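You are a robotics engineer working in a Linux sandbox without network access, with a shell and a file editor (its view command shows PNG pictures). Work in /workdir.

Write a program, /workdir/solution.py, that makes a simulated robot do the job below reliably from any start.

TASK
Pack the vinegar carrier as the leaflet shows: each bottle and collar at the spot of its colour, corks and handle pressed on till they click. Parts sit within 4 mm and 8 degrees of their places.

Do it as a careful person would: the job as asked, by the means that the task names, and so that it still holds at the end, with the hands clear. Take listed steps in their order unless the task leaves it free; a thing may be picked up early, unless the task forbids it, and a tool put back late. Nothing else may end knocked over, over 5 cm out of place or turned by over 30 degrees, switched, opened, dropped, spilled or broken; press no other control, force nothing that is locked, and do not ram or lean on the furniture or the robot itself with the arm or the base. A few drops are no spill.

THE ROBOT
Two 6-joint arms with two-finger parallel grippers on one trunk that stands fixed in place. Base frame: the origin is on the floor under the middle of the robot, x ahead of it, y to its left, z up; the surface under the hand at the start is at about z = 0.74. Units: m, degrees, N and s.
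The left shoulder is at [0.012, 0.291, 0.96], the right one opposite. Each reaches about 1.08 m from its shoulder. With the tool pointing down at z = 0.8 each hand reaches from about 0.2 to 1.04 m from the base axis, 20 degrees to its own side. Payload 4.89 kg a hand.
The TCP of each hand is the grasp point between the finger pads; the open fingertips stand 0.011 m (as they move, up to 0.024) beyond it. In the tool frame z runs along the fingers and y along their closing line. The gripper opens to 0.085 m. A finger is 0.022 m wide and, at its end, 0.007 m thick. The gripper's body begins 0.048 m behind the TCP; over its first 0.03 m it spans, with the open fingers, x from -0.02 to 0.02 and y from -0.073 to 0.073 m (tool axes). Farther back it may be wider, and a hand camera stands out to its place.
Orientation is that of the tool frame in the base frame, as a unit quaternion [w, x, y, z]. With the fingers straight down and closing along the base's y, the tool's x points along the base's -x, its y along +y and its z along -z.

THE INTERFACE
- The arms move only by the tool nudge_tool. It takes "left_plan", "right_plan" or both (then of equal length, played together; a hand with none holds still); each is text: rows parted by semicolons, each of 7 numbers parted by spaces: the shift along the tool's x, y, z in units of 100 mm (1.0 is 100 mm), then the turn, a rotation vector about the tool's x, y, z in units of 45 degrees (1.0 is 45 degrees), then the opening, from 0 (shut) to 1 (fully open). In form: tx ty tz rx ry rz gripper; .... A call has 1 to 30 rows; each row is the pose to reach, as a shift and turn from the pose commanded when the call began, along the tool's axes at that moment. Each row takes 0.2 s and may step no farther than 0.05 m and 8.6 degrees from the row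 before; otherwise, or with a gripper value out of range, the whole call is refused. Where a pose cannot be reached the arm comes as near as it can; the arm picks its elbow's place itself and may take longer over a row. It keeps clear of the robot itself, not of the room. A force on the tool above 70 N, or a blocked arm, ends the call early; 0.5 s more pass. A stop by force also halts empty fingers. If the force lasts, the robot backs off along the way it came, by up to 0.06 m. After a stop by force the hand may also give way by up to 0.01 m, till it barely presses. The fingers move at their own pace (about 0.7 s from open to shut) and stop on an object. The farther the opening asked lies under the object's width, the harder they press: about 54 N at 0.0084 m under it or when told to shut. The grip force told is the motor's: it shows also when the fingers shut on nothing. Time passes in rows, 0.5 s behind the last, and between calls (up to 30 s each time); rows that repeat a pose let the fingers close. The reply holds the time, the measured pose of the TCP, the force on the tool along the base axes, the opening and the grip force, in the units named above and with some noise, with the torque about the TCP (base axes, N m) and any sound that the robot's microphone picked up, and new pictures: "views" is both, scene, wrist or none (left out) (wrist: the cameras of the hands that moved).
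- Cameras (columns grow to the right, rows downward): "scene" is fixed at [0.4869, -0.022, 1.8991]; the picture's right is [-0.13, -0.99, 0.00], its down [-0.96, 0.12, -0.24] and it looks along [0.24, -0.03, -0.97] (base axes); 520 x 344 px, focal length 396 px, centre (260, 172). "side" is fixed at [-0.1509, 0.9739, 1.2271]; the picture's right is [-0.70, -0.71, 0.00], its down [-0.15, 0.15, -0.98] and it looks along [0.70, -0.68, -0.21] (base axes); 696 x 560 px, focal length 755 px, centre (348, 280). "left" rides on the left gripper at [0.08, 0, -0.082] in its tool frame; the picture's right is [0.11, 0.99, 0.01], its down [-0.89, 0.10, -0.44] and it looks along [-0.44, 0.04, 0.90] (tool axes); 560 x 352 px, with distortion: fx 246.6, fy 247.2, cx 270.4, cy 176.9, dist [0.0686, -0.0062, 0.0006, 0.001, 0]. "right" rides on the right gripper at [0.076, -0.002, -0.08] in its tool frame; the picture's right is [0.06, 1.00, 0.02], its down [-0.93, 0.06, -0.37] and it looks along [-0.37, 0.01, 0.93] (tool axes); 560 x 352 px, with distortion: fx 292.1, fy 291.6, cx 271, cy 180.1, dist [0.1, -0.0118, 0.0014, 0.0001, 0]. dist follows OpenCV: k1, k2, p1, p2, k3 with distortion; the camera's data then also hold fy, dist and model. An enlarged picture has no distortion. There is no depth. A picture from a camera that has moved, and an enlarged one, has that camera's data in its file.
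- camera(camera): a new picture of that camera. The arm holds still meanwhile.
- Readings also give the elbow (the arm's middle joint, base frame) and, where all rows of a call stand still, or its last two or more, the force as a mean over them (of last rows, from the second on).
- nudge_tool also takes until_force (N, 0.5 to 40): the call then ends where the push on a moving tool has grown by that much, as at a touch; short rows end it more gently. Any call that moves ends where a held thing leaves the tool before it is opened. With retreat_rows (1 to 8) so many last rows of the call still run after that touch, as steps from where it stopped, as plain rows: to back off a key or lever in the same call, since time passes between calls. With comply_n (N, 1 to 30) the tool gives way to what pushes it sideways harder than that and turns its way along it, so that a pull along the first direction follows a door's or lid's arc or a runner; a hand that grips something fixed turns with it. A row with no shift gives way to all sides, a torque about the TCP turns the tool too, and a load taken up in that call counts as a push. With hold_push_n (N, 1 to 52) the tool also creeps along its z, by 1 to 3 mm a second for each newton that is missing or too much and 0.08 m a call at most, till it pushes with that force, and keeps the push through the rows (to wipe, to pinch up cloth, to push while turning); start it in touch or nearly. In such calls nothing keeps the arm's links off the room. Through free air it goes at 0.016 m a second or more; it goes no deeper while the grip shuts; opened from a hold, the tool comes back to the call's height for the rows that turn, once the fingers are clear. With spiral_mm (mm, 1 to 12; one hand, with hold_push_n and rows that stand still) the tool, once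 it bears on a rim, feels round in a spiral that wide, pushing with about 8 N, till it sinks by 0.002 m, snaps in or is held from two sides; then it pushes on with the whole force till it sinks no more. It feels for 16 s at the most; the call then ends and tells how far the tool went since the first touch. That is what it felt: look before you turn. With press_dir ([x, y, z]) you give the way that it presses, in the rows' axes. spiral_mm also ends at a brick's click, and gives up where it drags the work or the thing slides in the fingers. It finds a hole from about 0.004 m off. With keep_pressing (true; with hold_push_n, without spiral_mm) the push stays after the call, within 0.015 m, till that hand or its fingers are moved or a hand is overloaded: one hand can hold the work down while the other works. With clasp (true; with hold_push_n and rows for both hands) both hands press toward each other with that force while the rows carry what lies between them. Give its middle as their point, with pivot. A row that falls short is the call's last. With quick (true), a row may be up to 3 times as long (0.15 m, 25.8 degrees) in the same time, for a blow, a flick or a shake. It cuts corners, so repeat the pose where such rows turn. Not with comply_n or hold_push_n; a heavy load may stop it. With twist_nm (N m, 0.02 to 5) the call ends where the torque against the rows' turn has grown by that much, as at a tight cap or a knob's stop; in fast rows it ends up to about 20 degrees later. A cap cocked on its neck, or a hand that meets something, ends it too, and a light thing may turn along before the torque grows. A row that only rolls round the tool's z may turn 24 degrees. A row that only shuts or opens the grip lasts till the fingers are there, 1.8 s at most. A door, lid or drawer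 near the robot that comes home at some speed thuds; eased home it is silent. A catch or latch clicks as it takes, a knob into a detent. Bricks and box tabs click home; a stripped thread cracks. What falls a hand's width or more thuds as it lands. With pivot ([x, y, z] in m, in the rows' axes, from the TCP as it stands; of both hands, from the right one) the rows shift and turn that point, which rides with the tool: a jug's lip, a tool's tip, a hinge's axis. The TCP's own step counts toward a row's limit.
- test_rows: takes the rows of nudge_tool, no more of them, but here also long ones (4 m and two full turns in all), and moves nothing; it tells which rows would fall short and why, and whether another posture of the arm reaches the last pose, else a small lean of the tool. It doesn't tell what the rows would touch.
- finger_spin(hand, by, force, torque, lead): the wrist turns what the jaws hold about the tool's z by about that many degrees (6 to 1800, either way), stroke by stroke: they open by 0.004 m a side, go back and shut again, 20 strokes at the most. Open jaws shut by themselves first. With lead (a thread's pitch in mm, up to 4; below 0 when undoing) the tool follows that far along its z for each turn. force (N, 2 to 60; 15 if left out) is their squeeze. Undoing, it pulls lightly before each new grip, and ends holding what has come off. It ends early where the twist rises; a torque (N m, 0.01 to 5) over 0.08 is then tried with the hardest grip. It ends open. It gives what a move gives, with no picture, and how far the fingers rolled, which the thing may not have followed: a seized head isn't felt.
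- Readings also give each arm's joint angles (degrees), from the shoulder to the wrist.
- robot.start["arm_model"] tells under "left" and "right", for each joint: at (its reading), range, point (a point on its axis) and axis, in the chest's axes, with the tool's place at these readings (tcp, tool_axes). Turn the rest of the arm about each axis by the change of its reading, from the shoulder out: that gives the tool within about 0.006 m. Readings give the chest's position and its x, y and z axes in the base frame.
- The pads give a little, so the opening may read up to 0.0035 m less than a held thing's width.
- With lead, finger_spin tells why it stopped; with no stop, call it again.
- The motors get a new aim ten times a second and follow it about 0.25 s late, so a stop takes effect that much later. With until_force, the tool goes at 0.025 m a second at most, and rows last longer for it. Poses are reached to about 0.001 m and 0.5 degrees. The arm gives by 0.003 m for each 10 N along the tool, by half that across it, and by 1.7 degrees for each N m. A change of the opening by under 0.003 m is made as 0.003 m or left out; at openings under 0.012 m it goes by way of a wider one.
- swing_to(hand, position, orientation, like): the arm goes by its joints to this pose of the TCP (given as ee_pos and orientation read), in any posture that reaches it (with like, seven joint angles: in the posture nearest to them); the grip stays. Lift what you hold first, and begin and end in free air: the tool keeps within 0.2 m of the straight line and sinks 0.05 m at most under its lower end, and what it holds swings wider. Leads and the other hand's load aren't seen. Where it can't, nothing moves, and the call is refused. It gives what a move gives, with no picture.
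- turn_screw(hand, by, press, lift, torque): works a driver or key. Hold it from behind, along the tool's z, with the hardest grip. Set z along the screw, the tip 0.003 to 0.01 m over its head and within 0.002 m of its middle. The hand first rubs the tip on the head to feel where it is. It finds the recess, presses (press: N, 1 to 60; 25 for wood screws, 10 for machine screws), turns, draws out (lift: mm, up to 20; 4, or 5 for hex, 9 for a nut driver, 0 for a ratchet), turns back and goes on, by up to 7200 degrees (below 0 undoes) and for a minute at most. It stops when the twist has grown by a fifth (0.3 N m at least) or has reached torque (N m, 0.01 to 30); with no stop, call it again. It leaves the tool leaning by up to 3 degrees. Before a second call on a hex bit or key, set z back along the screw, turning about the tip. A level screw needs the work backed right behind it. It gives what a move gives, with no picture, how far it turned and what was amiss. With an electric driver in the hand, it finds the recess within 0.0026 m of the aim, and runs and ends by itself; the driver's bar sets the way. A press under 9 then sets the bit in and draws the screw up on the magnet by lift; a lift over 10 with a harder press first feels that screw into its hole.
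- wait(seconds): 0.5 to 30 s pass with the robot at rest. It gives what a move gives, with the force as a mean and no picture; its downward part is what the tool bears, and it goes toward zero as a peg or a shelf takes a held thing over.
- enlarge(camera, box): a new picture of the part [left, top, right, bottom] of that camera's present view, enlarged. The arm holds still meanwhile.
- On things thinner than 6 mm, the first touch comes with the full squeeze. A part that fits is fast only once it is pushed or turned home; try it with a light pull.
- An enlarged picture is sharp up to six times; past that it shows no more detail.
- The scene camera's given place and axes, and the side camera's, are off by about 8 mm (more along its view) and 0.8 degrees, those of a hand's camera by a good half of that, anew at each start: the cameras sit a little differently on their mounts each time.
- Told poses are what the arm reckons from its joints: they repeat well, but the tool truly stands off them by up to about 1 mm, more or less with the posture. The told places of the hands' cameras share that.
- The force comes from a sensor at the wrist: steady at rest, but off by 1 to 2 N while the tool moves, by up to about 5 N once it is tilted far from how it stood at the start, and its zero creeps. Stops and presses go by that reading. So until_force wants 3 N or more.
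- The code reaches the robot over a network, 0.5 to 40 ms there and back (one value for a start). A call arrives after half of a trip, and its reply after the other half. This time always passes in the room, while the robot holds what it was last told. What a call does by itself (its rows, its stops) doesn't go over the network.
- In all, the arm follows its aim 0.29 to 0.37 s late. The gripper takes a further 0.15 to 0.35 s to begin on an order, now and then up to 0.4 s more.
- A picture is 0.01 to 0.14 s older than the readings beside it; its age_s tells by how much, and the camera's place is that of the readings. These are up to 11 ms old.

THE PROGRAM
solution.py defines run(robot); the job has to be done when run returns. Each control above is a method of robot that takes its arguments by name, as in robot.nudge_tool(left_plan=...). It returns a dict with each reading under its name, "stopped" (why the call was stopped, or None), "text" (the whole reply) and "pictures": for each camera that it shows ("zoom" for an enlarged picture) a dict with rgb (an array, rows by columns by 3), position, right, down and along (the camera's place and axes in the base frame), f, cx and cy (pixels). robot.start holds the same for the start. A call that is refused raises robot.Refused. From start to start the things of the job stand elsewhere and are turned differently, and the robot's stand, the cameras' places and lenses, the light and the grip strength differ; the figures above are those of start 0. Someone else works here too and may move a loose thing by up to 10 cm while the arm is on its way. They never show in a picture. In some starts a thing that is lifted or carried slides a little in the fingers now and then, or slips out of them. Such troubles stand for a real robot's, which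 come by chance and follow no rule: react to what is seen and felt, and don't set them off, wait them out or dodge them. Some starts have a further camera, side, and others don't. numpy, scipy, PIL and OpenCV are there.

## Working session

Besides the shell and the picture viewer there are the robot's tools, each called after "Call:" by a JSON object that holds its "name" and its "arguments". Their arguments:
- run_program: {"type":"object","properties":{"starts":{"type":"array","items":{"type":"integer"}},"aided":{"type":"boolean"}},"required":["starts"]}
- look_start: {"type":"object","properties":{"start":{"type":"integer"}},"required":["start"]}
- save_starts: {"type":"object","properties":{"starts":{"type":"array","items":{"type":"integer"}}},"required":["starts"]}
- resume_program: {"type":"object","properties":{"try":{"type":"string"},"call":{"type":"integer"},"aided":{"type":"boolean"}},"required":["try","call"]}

Start 0 reads:
clock: 0.0
left_ee_pos: [0.553, 0.0928, 1.0995]
left_orientation: [0.0, 0.0, 1.0, -0.001]
left_wrist_force: [0.0, 0.0, 0.0]
left_torque: [0.0, 0.0, 0.0]
left_opening: 0.0853
left_grip_force: 0.1
left_joint angles: [20.5, 11.6, 0.0, 83.5, 95.2, 90.0, 20.5]
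left_elbow: [0.1379, 0.383, 1.376]
right_ee_pos: [0.556, -0.2845, 1.1101]
right_orientation: [0.001, 0.0, 1.0, 0.0]
right_wrist_force: [0.0, 0.0, 0.0]
right_torque: [0.0, 0.0, 0.0]
right_opening: 0.0853
right_grip_force: 0.0
right_joint angles: [0.2, 0.8, 0.0, 94.1, 94.9, 90.0, 0.2]
right_elbow: [0.0661, -0.4131, 1.385]
chest position: [-0.0001, 0.0, 0.9597]
chest axes: [[1.0, 0.0003, 0.0], [-0.0003, 1.0, 0.0], [0.0, 0.0, 1.0]]
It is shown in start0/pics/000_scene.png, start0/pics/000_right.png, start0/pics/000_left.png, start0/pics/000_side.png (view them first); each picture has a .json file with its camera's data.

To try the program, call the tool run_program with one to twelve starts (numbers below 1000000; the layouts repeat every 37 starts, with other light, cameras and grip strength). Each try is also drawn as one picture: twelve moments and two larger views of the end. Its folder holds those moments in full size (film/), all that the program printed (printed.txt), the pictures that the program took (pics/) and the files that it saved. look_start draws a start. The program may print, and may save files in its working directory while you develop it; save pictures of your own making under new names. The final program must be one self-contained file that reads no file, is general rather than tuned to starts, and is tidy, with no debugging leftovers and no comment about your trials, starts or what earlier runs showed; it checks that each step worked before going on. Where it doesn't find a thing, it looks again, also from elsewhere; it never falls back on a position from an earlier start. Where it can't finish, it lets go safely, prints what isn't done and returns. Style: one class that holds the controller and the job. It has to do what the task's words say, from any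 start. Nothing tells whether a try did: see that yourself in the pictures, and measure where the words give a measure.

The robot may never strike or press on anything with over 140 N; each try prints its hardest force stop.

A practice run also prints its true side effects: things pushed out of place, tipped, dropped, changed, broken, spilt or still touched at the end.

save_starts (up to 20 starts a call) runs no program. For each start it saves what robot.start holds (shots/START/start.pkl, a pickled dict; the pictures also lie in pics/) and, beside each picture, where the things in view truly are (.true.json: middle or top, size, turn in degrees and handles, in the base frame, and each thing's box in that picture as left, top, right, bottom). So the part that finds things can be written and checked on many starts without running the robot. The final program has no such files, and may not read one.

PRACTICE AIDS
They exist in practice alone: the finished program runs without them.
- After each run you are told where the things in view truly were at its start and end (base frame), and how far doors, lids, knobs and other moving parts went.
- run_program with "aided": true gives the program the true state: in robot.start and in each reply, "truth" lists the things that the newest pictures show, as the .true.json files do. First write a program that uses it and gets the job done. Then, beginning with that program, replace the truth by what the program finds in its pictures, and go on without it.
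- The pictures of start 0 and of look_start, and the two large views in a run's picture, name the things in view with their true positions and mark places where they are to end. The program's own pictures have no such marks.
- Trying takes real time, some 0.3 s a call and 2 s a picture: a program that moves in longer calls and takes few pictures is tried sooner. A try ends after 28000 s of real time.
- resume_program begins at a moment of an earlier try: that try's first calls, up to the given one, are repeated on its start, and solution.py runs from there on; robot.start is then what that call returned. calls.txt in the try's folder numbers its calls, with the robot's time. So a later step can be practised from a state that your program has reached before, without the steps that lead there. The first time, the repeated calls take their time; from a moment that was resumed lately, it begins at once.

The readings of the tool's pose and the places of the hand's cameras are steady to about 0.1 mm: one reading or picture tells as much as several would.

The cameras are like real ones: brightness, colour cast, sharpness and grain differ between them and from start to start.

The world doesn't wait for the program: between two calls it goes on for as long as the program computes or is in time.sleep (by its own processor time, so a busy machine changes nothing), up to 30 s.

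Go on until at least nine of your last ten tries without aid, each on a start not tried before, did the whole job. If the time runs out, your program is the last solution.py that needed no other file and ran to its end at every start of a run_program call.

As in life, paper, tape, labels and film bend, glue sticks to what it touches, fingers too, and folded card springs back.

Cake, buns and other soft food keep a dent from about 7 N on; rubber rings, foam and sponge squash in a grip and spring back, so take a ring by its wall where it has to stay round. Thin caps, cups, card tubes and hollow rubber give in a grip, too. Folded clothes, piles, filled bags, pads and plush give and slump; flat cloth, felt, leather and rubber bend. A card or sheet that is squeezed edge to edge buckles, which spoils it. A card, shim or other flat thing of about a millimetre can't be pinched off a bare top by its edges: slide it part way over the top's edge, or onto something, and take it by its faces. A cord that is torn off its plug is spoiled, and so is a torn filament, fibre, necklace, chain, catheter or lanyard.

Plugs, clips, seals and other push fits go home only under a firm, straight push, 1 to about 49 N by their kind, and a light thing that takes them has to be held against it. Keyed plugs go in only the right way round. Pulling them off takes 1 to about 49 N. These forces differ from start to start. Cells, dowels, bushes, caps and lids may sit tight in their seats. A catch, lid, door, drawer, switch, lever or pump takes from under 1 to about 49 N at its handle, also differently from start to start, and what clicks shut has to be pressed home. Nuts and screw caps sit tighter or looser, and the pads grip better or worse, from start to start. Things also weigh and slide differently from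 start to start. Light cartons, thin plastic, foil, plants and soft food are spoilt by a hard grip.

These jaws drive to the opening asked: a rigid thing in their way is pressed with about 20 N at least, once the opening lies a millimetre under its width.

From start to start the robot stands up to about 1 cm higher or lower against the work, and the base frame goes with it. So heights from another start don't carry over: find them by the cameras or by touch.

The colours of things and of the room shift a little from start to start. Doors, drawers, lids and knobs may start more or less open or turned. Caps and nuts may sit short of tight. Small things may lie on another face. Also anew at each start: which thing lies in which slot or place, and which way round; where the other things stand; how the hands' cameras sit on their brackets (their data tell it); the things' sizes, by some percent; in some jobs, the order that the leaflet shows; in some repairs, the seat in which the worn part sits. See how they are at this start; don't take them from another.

```bash
cd /workdir; ls -laR . | head -50; cat start0/pics/*.json; nproc; python3 -c "import cv2, scipy, numpy; print(cv2.__version__, scipy.__version__, numpy.__version__)"
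```

```text
.:
total 16
drwxr-xr-x  4 agent agent 4096 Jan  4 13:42 .
drwxr-xr-x 22 root  root  4096 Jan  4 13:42 ..
drwxr-xr-x  2 agent agent 4096 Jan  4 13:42 pics
drwxr-xr-x  3 agent agent 4096 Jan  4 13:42 start0

./pics:
total 8
drwxr-xr-x 2 agent agent 4096 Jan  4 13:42 .
drwxr-xr-x 4 agent agent 4096 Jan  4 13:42 ..

./start0:
total 12
drwxr-xr-x 3 agent agent 4096 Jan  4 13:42 .
drwxr-xr-x 4 agent agent 4096 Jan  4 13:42 ..
drwxr-xr-x 2 agent agent 4096 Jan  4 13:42 pics

./start0/pics:
total 1360
drwxr-xr-x 2 agent agent   4096 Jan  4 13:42 .
drwxr-xr-x 3 agent agent   4096 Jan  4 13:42 ..
-rw-r--r-- 1 agent agent    273 Jan  1  1970 000_left.json
-rw-r--r-- 1 agent agent 252836 Jan  1  1970 000_left.png
-rw-r--r-- 1 agent agent    272 Jan  1  1970 000_right.json
-rw-r--r-- 1 agent agent 229589 Jan  1  1970 000_right.png
-rw-r--r-- 1 agent agent    198 Jan  1  1970 000_scene.json
-rw-r--r-- 1 agent agent 304021 Jan  1  1970 000_scene.png
-rw-r--r-- 1 agent agent    200 Jan  1  1970 000_side.json
-rw-r--r-- 1 agent agent 572315 Jan  1  1970 000_side.png
{"position": [0.473, 0.0922, 1.181], "right": [-0.1095, 0.994, -0.0076], "down": [0.8902, 0.1015, 0.4441], "along": [0.4422, 0.0418, -0.8959], "f": 246.6, "cx": 270.4, "cy": 176.9, "fy": 247.2, "dist": [0.0686, -0.0062, 0.0006, 0.001, 0], "model": "radial", "age_s": 0.073}{"position": [0.4809, -0.2861, 1.1901], "right": [-0.0586, 0.9982, -0.0149], "down": [0.926, 0.06, 0.3728], "along": [0.3729, 0.0081, -0.9279], "f": 292.1, "cx": 271.0, "cy": 180.1, "fy": 291.6, "dist": [0.1, -0.0118, 0.0014, 0.0001, 0], "model": "radial", "age_s": 0.078}{"position": [0.4869, -0.022, 1.8991], "right": [-0.1252, -0.9921, 0.0], "down": [-0.9622, 0.1214, -0.2439], "along": [0.242, -0.0305, -0.9698], "f": 395.5, "cx": 260.0, "cy": 172.0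, "age_s": 0.075}{"position": [-0.1509, 0.9739, 1.2271], "right": [-0.6997, -0.7144, 0.0], "down": [-0.1494, 0.1463, -0.9779], "along": [0.6986, -0.6842, -0.2092], "f": 755.1, "cx": 348.0, "cy": 280.0, "age_s": 0.098}2
4.12.0 1.16.1 2.3.5
```

View /workdir/start0/pics/000_scene.png

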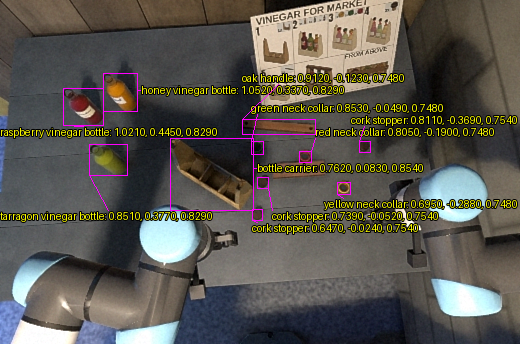

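View /workdir/start0/pics/000_right.png

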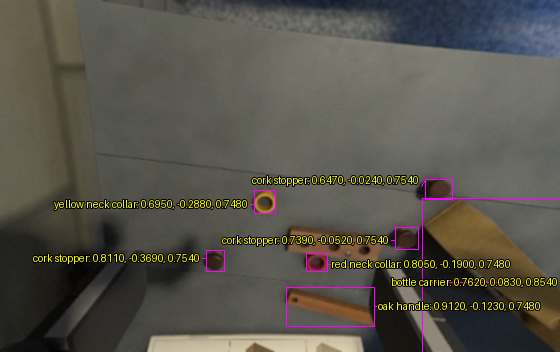

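View /workdir/start0/pics/000_left.png

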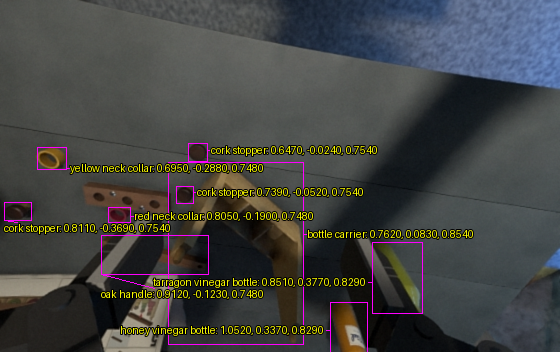

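View /workdir/start0/pics/000_side.png

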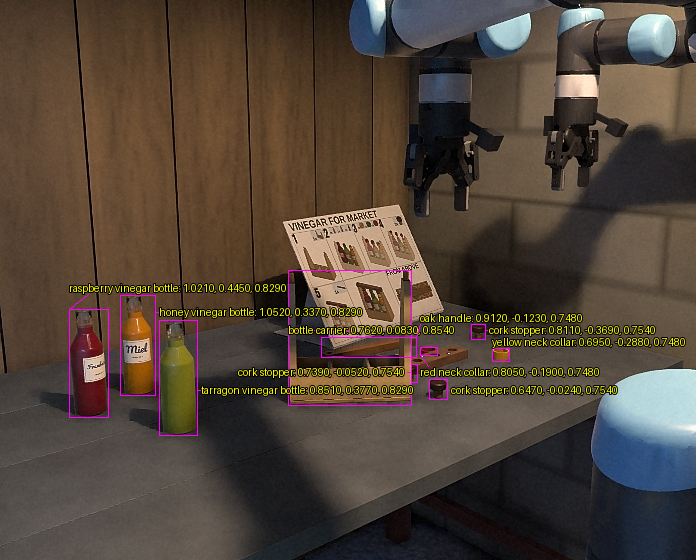

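Call:
{"name": "save_starts", "arguments": {"starts": [0,1,2,3,4,5,6,7,8,9,10,11,12,13,14,15,16,17,18,19]}}

```text
shots/0: start.pkl, pics/000_scene.true.json, pics/000_right.true.json, pics/000_left.true.json, pics/000_side.true.json
shots/1: start.pkl, pics/000_scene.true.json, pics/000_right.true.json, pics/000_left.true.json, pics/000_side.true.json
shots/2: start.pkl, pics/000_scene.true.json, pics/000_right.true.json, pics/000_left.true.json, pics/000_side.true.json
shots/3: start.pkl, pics/000_scene.true.json, pics/000_right.true.json, pics/000_left.true.json, pics/000_side.true.json
shots/4: start.pkl, pics/000_scene.true.json, pics/000_right.true.json, pics/000_left.true.json, pics/000_side.true.json
shots/5: start.pkl, pics/000_scene.true.json, pics/000_right.true.json, pics/000_left.true.json, pics/000_side.true.json
shots/6: start.pkl, pics/000_scene.true.json, pics/000_right.true.json, pics/000_left.true.json, pics/000_side.true.json
shots/7: start.pkl, pics/000_scene.true.json, pics/000_right.true.json, pics/000_left.true.json, pics/000_side.true.json
shots/8: start.pkl, pics/000_scene.true.json, pics/000_right.true.json, pics/000_left.true.json, pics/000_side.true.json
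shots/9: start.pkl, pics/000_scene.true.json, pics/000_right.true.json, pics/000_left.true.json, pics/000_side.true.json
shots/10: start.pkl, pics/000_scene.true.json, pics/000_right.true.json, pics/000_left.true.json, pics/000_side.true.json
shots/11: start.pkl, pics/000_scene.true.json, pics/000_right.true.json, pics/000_left.true.json, pics/000_side.true.json
shots/12: start.pkl, pics/000_scene.true.json, pics/000_right.true.json, pics/000_left.true.json, pics/000_side.true.json
shots/13: start.pkl, pics/000_scene.true.json, pics/000_right.true.json, pics/000_left.true.json, pics/000_side.true.json
shots/14: start.pkl, pics/000_scene.true.json, pics/000_right.true.json, pics/000_left.true.json, pics/000_side.true.json
shots/15: start.pkl, pics/000_scene.true.json, pics/000_right.true.json, pics/000_left.true.json, pics/000_side.true.json
shots/16: start.pkl, pics/000_scene.true.json, pics/000_right.true.json, pics/000_left.true.json, pics/000_side.true.json
shots/17: start.pkl, pics/000_scene.true.json, pics/000_right.true.json, pics/000_left.true.json, pics/000_side.true.json
shots/18: start.pkl, pics/000_scene.true.json, pics/000_right.true.json, pics/000_left.true.json, pics/000_side.true.json
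shots/19: start.pkl, pics/000_scene.true.json, pics/000_right.true.json, pics/000_left.true.json, pics/000_side.true.json
```

```bash
cd /workdir; cat > solution.py <<'E'
import numpy as np
def run(robot):
    s=robot.start
    for k,v in s.items():
        if k not in('pictures',): print(k, v)
    for k,p in s['pictures'].items(): print(k,{a:b for a,b in p.items() if a!='rgb'})
    for cam,box in [('scene',[245,0,410,115]),('scene',[160,115,280,225]),('scene',[235,105,385,225]),('scene',[50,60,170,190]),('side',[275,195,455,355]),('side',[280,260,520,420]),('side',[55,285,215,445])]:
        r=robot.enlarge(camera=cam,box=box)
        print(r['text'])
        for k,p in r['pictures'].items(): print(k,p['rgb'].shape,{a:b for a,b in p.items() if a!='rgb'})
E
```

```text
(no output)
```

Call:
{"name": "run_program", "arguments": {"starts": [0], "aided": true}}

```text
start 0: the program ran to its end; ended at 0 s after 7 calls; force stops 0; side effects: none; picture: runs/002_start0/film.png
truly, at the start (base frame, m): bottle carrier middle [0.762, 0.083, 0.854], turned 50.0 degrees; raspberry vinegar bottle middle [1.021, 0.445, 0.829], turned -74.0 degrees; red neck collar middle [0.805, -0.19, 0.748], turned -112.0 degrees; tarragon vinegar bottle middle [0.851, 0.377, 0.829], turned 68.0 degrees; green neck collar middle [0.853, -0.049, 0.748], turned 139.0 degrees; honey vinegar bottle middle [1.052, 0.337, 0.829], turned -119.0 degrees; yellow neck collar middle [0.695, -0.288, 0.748], turned -61.0 degrees; cork stopper middle [0.739, -0.052, 0.754], turned 53.0 degrees; cork stopper middle [0.811, -0.369, 0.754], turned 8.0 degrees; cork stopper middle [0.647, -0.024, 0.754], turned 75.0 degrees; oak handle middle [0.912, -0.123, 0.748], turned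 78.0 degrees
truly, at the end (base frame, m): bottle carrier middle [0.762, 0.083, 0.854], turned 50.0 degrees; raspberry vinegar bottle middle [1.021, 0.445, 0.829], turned -74.0 degrees; red neck collar middle [0.805, -0.19, 0.748], turned -112.0 degrees; tarragon vinegar bottle middle [0.851, 0.377, 0.829], turned 68.0 degrees; green neck collar middle [0.853, -0.049, 0.748], turned 139.0 degrees; honey vinegar bottle middle [1.052, 0.337, 0.829], turned -119.0 degrees; yellow neck collar middle [0.695, -0.288, 0.748], turned -61.0 degrees; cork stopper middle [0.739, -0.052, 0.754], turned 53.0 degrees; cork stopper middle [0.811, -0.369, 0.754], turned 8.0 degrees; cork stopper middle [0.647, -0.024, 0.754], turned 75.0 degrees; oak handle middle [0.912, -0.123, 0.748], turned 78.0 degrees
 'cx': 270.4, 'cy': 176.9, 'fy': 247.2, 'dist': array([ 0.0686, -0.0062,  0.0006,  0.001 ,  0.    ]), 'model': 'radial', 'age_s': 0.073}
side {'position': array([-0.1509,  0.9739,  1.2271]), 'right': array([-0.6997, -0.7144,  0.    ]), 'down': array([-0.1494,  0.1463, -0.9779]), 'along': array([ 0.6986, -0.6842, -0.2092]), 'f': 755.1, 'cx': 348.0, 'cy': 280.0, 'age_s': 0.098}
2.99 times; it has an f, cx and cy of its own
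zoom (344, 520, 3) {'position': array([ 0.4869, -0.022 ,  1.8991]), 'right': array([-0.1252, -0.9921,  0.    ]), 'down': array([-0.9622,  0.1214, -0.2439]), 'along': array([ 0.242 , -0.0305, -0.9698]), 'f': 1183.1, 'cx': 58.1, 'cy': 514.5, 'age_s': 0.105}
3.13 times; it has an f, cx and cy of its own
zoom (344, 520, 3) {'position': array([ 0.4869, -0.022 ,  1.8991]), 'right': array([-0.1252, -0.9921,  0.    ]), 'down': array([-0.9622,  0.1214, -0.2439]), 'along': array([ 0.242 , -0.0305, -0.9698]), 'f': 1236.9, 'cx': 385.1, 'cy': 178.3, 'age_s': 0.081}
2.87 times; it has an f, cx and cy of its own
zoom (344, 520, 3) {'position': array([ 0.4869, -0.022 ,  1.8991]), 'right': array([-0.1252, -0.9921,  0.    ]), 'down': array([-0.9622,  0.1214, -0.2439]), 'along': array([ 0.242 , -0.0305, -0.9698]), 'f': 1133.8, 'cx': 116.7, 'cy': 192.1, 'age_s': 0.101}
2.65 times; it has an f, cx and cy of its own
zoom (344, 520, 3) {'position': array([ 0.4869, -0.022 ,  1.8991]), 'right': array([-0.1252, -0.9921,  0.    ]), 'down': array([-0.9622,  0.1214, -0.2439]), 'along': array([ 0.242 , -0.0305, -0.9698]), 'f': 1046.6, 'cx': 656.9, 'cy': 296.4, 'age_s': 0.078}
3.50 times; it has an f, cx and cy of its own
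zoom (560, 696, 3) {'position': array([-0.1509,  0.9739,  1.2271]), 'right': array([-0.6997, -0.7144,  0.    ]), 'down': array([-0.1494,  0.1463, -0.9779]), 'along': array([ 0.6986, -0.6842, -0.2092]), 'f': 2643.0, 'cx': 288.5, 'cy': 297.5, 'age_s': 0.101}
2.90 times; it has an f, cx and cy of its own
zoom (560, 696, 3) {'position': array([-0.1509,  0.9739,  1.2271]), 'right': array([-0.6997, -0.7144,  0.    ]), 'down': array([-0.1494,  0.1463, -0.9779]), 'along': array([ 0.6986, -0.6842, -0.2092]), 'f': 2189.9, 'cx': 197.2, 'cy': 106.0, 'age_s': 0.088}
3.50 times; it has an f, cx and cy of its own
zoom (560, 696, 3) {'position': array([-0.1509,  0.9739,  1.2271]), 'right': array([-0.6997, -0.7144,  0.    ]), 'down': array([-0.1494,  0.1463, -0.9779]), 'along': array([ 0.6986, -0.6842, -0.2092]), 'f': 2643.0, 'cx': 1093.5, 'cy': -17.5, 'age_s': 0.098}
```

```bash
cd /workdir; ls -R runs/002_start0; cat runs/002_start0/printed.txt | cut -c1-6000 | head -40; cat shots/0/pics/000_scene.true.json; ls shots/0/pics
```

```text
runs/002_start0:
calls.txt
film
film.png
pics
printed.txt
solution.py

runs/002_start0/film:
00_0s.png
01_0s.png
02_0s.png
03_0s.png
04_0s.png
05_0s.png
06_0s.png
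07_0s.png
08_0s.png
09_0s.png
10_0s.png
11_0s.png

runs/002_start0/pics:
000_left.json
000_left.png
000_right.json
000_right.png
000_scene.json
000_scene.png
000_side.json
000_side.png
001_zoom.json
001_zoom.png
002_zoom.json
002_zoom.png
003_zoom.json
003_zoom.png
004_zoom.json
004_zoom.png
005_zoom.json
005_zoom.png
006_zoom.json
006_zoom.png
007_zoom.json
007_zoom.png
stopped None
text clock: 0.0
left_ee_pos: [0.553, 0.0928, 1.0995]
left_orientation: [0.0, 0.0, 1.0, -0.001]
left_wrist_force: [0.0, 0.0, 0.0]
left_torque: [0.0, 0.0, 0.0]
left_opening: 0.0853
left_grip_force: 0.1
left_joint angles: [20.5, 11.6, 0.0, 83.5, 95.2, 90.0, 20.5]
left_elbow: [0.1379, 0.383, 1.376]
right_ee_pos: [0.556, -0.2845, 1.1101]
right_orientation: [0.001, 0.0, 1.0, 0.0]
right_wrist_force: [0.0, 0.0, 0.0]
right_torque: [0.0, 0.0, 0.0]
right_opening: 0.0853
right_grip_force: 0.0
right_joint angles: [0.2, 0.8, 0.0, 94.1, 94.9, 90.0, 0.2]
right_elbow: [0.0661, -0.4131, 1.385]
chest position: [-0.0001, 0.0, 0.9597]
chest axes: [[1.0, 0.0003, 0.0], [-0.0003, 1.0, 0.0], [0.0, 0.0, 1.0]]
clock 0.0
left_ee_pos [0.553, 0.0928, 1.0995]
left_orientation [0.0, 0.0, 1.0, -0.001]
left_wrist_force [0.0, 0.0, 0.0]
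left_torque [0.0, 0.0, 0.0]
left_opening 0.0853
left_grip_force 0.1
left_joint angles [20.5, 11.6, 0.0, 83.5, 95.2, 90.0, 20.5]
left_elbow [0.1379, 0.383, 1.376]
right_ee_pos [0.556, -0.2845, 1.1101]
right_orientation [0.001, 0.0, 1.0, 0.0]
right_wrist_force [0.0, 0.0, 0.0]
right_torque [0.0, 0.0, 0.0]
right_opening 0.0853
right_grip_force 0.0
right_joint angles [0.2, 0.8, 0.0, 94.1, 94.9, 90.0, 0.2]
right_elbow [0.0661, -0.4131, 1.385]
chest position [-0.0001, 0.0, 0.9597]
chest axes [[1.0, 0.0003, 0.0], [-0.0003, 1.0, 0.0], [0.0, 0.0, 1.0]]
truth [{'name': 'bottle carrier', 'centre': [0.762, 0.083, 0.854], 'size': [0.212, 0.069, 0.228], 'yaw': 50.0, 'tilt': 0, 'foot_top_z': [0.74, 0.968]}, {'name': 'raspberry vinegar bottle', 'centre': [1.021, 0.445, 0.829], 'size': [0.054, 0.054, 0.178], 'yaw': -74.0, 'tilt': 0, 'foot_top_z': [0.74, 0.918]}, {'name': 'red neck collar', 'centre': [0.805, -0.19, 0.748], 'size': [0.034, 0.034, 0.017], 'yaw': -112.0, 'tilt': 0, 'foot_top_z': [0.74, 0.757]}, {'name': 'tarragon vinegar bottle', 'centre': [0.851, 0.377, 0.829], 'size': [0.054, 0.054, 0.178], 'yaw': 68.0, 'tilt': 0, 'foot_top_z': [0.74, 0.918]}, {'name': 'green neck collar', 'centre': [0.853, -0.049, 0.748], 'size': [0.034, 0.034, 0.017], 'yaw': 139.0, 'tilt': 0, 'foot_top_z': [0.74, 0.757]}, {'name': 'honey vinegar bottle', 'centre': [1.052, 0.337, 0.829], 'size': [0.054, 0.054, 0.178], 'yaw': -119.0, 'tilt': 0, 'foot_top_z': [0.74, 0.918]}, {'name': 'yellow neck collar', 'centre': [0.695, -0.288, 0.748], 'size': [0.034, 0.034, 0.017], 'yaw': -61.0, 'tilt': 0, 'foot_top_z': [0.74, 0.757]}, {'name': 'cork stopper', 'centre': [0.739, -0.052, 0.754], 'size': [0.031, 0.031, 0.029], 'yaw': 53.0, 'tilt': 0, 'foot_top_z': [0.74, 0.769]}, {'name': 'cork stopper', 'centre': [0.811, -0.369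, 0.754], 'size': [0.031, 0.031, 0.029], 'yaw': 8.0, 'tilt': 0, 'foot_top_z': [0.74, 0.769]}, {'name': 'cork stopper', 'centre': [0.647, -0.024, 0.754], 'size': [0.031, 0.031, 0.029], 'yaw': 75.0, 'tilt': 0, 'foot_top_z': [0.74, 0.769]}, {'name': 'oak handle', 'centre': [0.912, -0.123, 0.748], 'size': [0.224, 0.025, 0.017], 'yaw': 78.0, 'tilt': 0, 'foot_top_z': [0.74, 0.757]}]
{"time_s": 0.0, "things": [{"name": "bottle carrier", "centre": [0.762, 0.083, 0.854], "size": [0.212, 0.069, 0.228], "yaw": 50.0, "tilt": 0, "foot_top_z": [0.74, 0.968], "box": [170, 138, 253, 210]}, {"name": "raspberry vinegar bottle", "centre": [1.021, 0.445, 0.829], "size": [0.054, 0.054, 0.178], "yaw": -74.0, "tilt": 0, "foot_top_z": [0.74, 0.918], "box": [63, 88, 103, 125]}, {"name": "red neck collar", "centre": [0.805, -0.19, 0.748], "size": [0.034, 0.034, 0.017], "yaw": -112.0, "tilt": 0, "foot_top_z": [0.74, 0.757], "box": [299, 151, 311, 162]}, {"name": "tarragon vinegar bottle", "centre": [0.851, 0.377, 0.829], "size": [0.054, 0.054, 0.178], "yaw": 68.0, "tilt": 0, "foot_top_z": [0.74, 0.918], "box": [89, 144, 127, 175]}, {"name": "green neck collar", "centre": [0.853, -0.049, 0.748], "size": [0.034, 0.034, 0.017], "yaw": 139.0, "tilt": 0, "foot_top_z": [0.74, 0.757], "box": [251, 141, 263, 154]}, {"name": "honey vinegar bottle", "centre": [1.052, 0.337, 0.829], "size": [0.054, 0.054, 0.178], "yaw": -119.0, "tilt": 0, "foot_top_z": [0.74, 0.918], "box": [103, 73, 137, 111]}, {"name": "yellow neck collar", "centre": [0.695, -0.288, 0.748], "size": [0.034, 0.034, 0.017], "yaw": -61.0, "tilt": 0, "foot_top_z": [0.74, 0.757], "box": [337, 182, 350, 194]}, {"name": "cork stopper", "centre": [0.739, -0.052, 0.754], "size": [0.031, 0.031, 0.029], "yaw": 53.0, "tilt": 0, "foot_top_z": [0.74, 0.769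], "box": [257, 177, 268, 188]}, {"name": "cork stopper", "centre": [0.811, -0.369, 0.754], "size": [0.031, 0.031, 0.029], "yaw": 8.0, "tilt": 0, "foot_top_z": [0.74, 0.769], "box": [359, 141, 370, 152]}, {"name": "cork stopper", "centre": [0.647, -0.024, 0.754], "size": [0.031, 0.031, 0.029], "yaw": 75.0, "tilt": 0, "foot_top_z": [0.74, 0.769], "box": [252, 209, 262, 220]}, {"name": "oak handle", "centre": [0.912, -0.123, 0.748], "size": [0.224, 0.025, 0.017], "yaw": 78.0, "tilt": 0, "foot_top_z": [0.74, 0.757], "box": [242, 119, 315, 134]}]}000_left.json
000_left.png
000_left.true.json
000_right.json
000_right.png
000_right.true.json
000_scene.json
000_scene.png
000_scene.true.json
000_side.json
000_side.png
000_side.true.json
```

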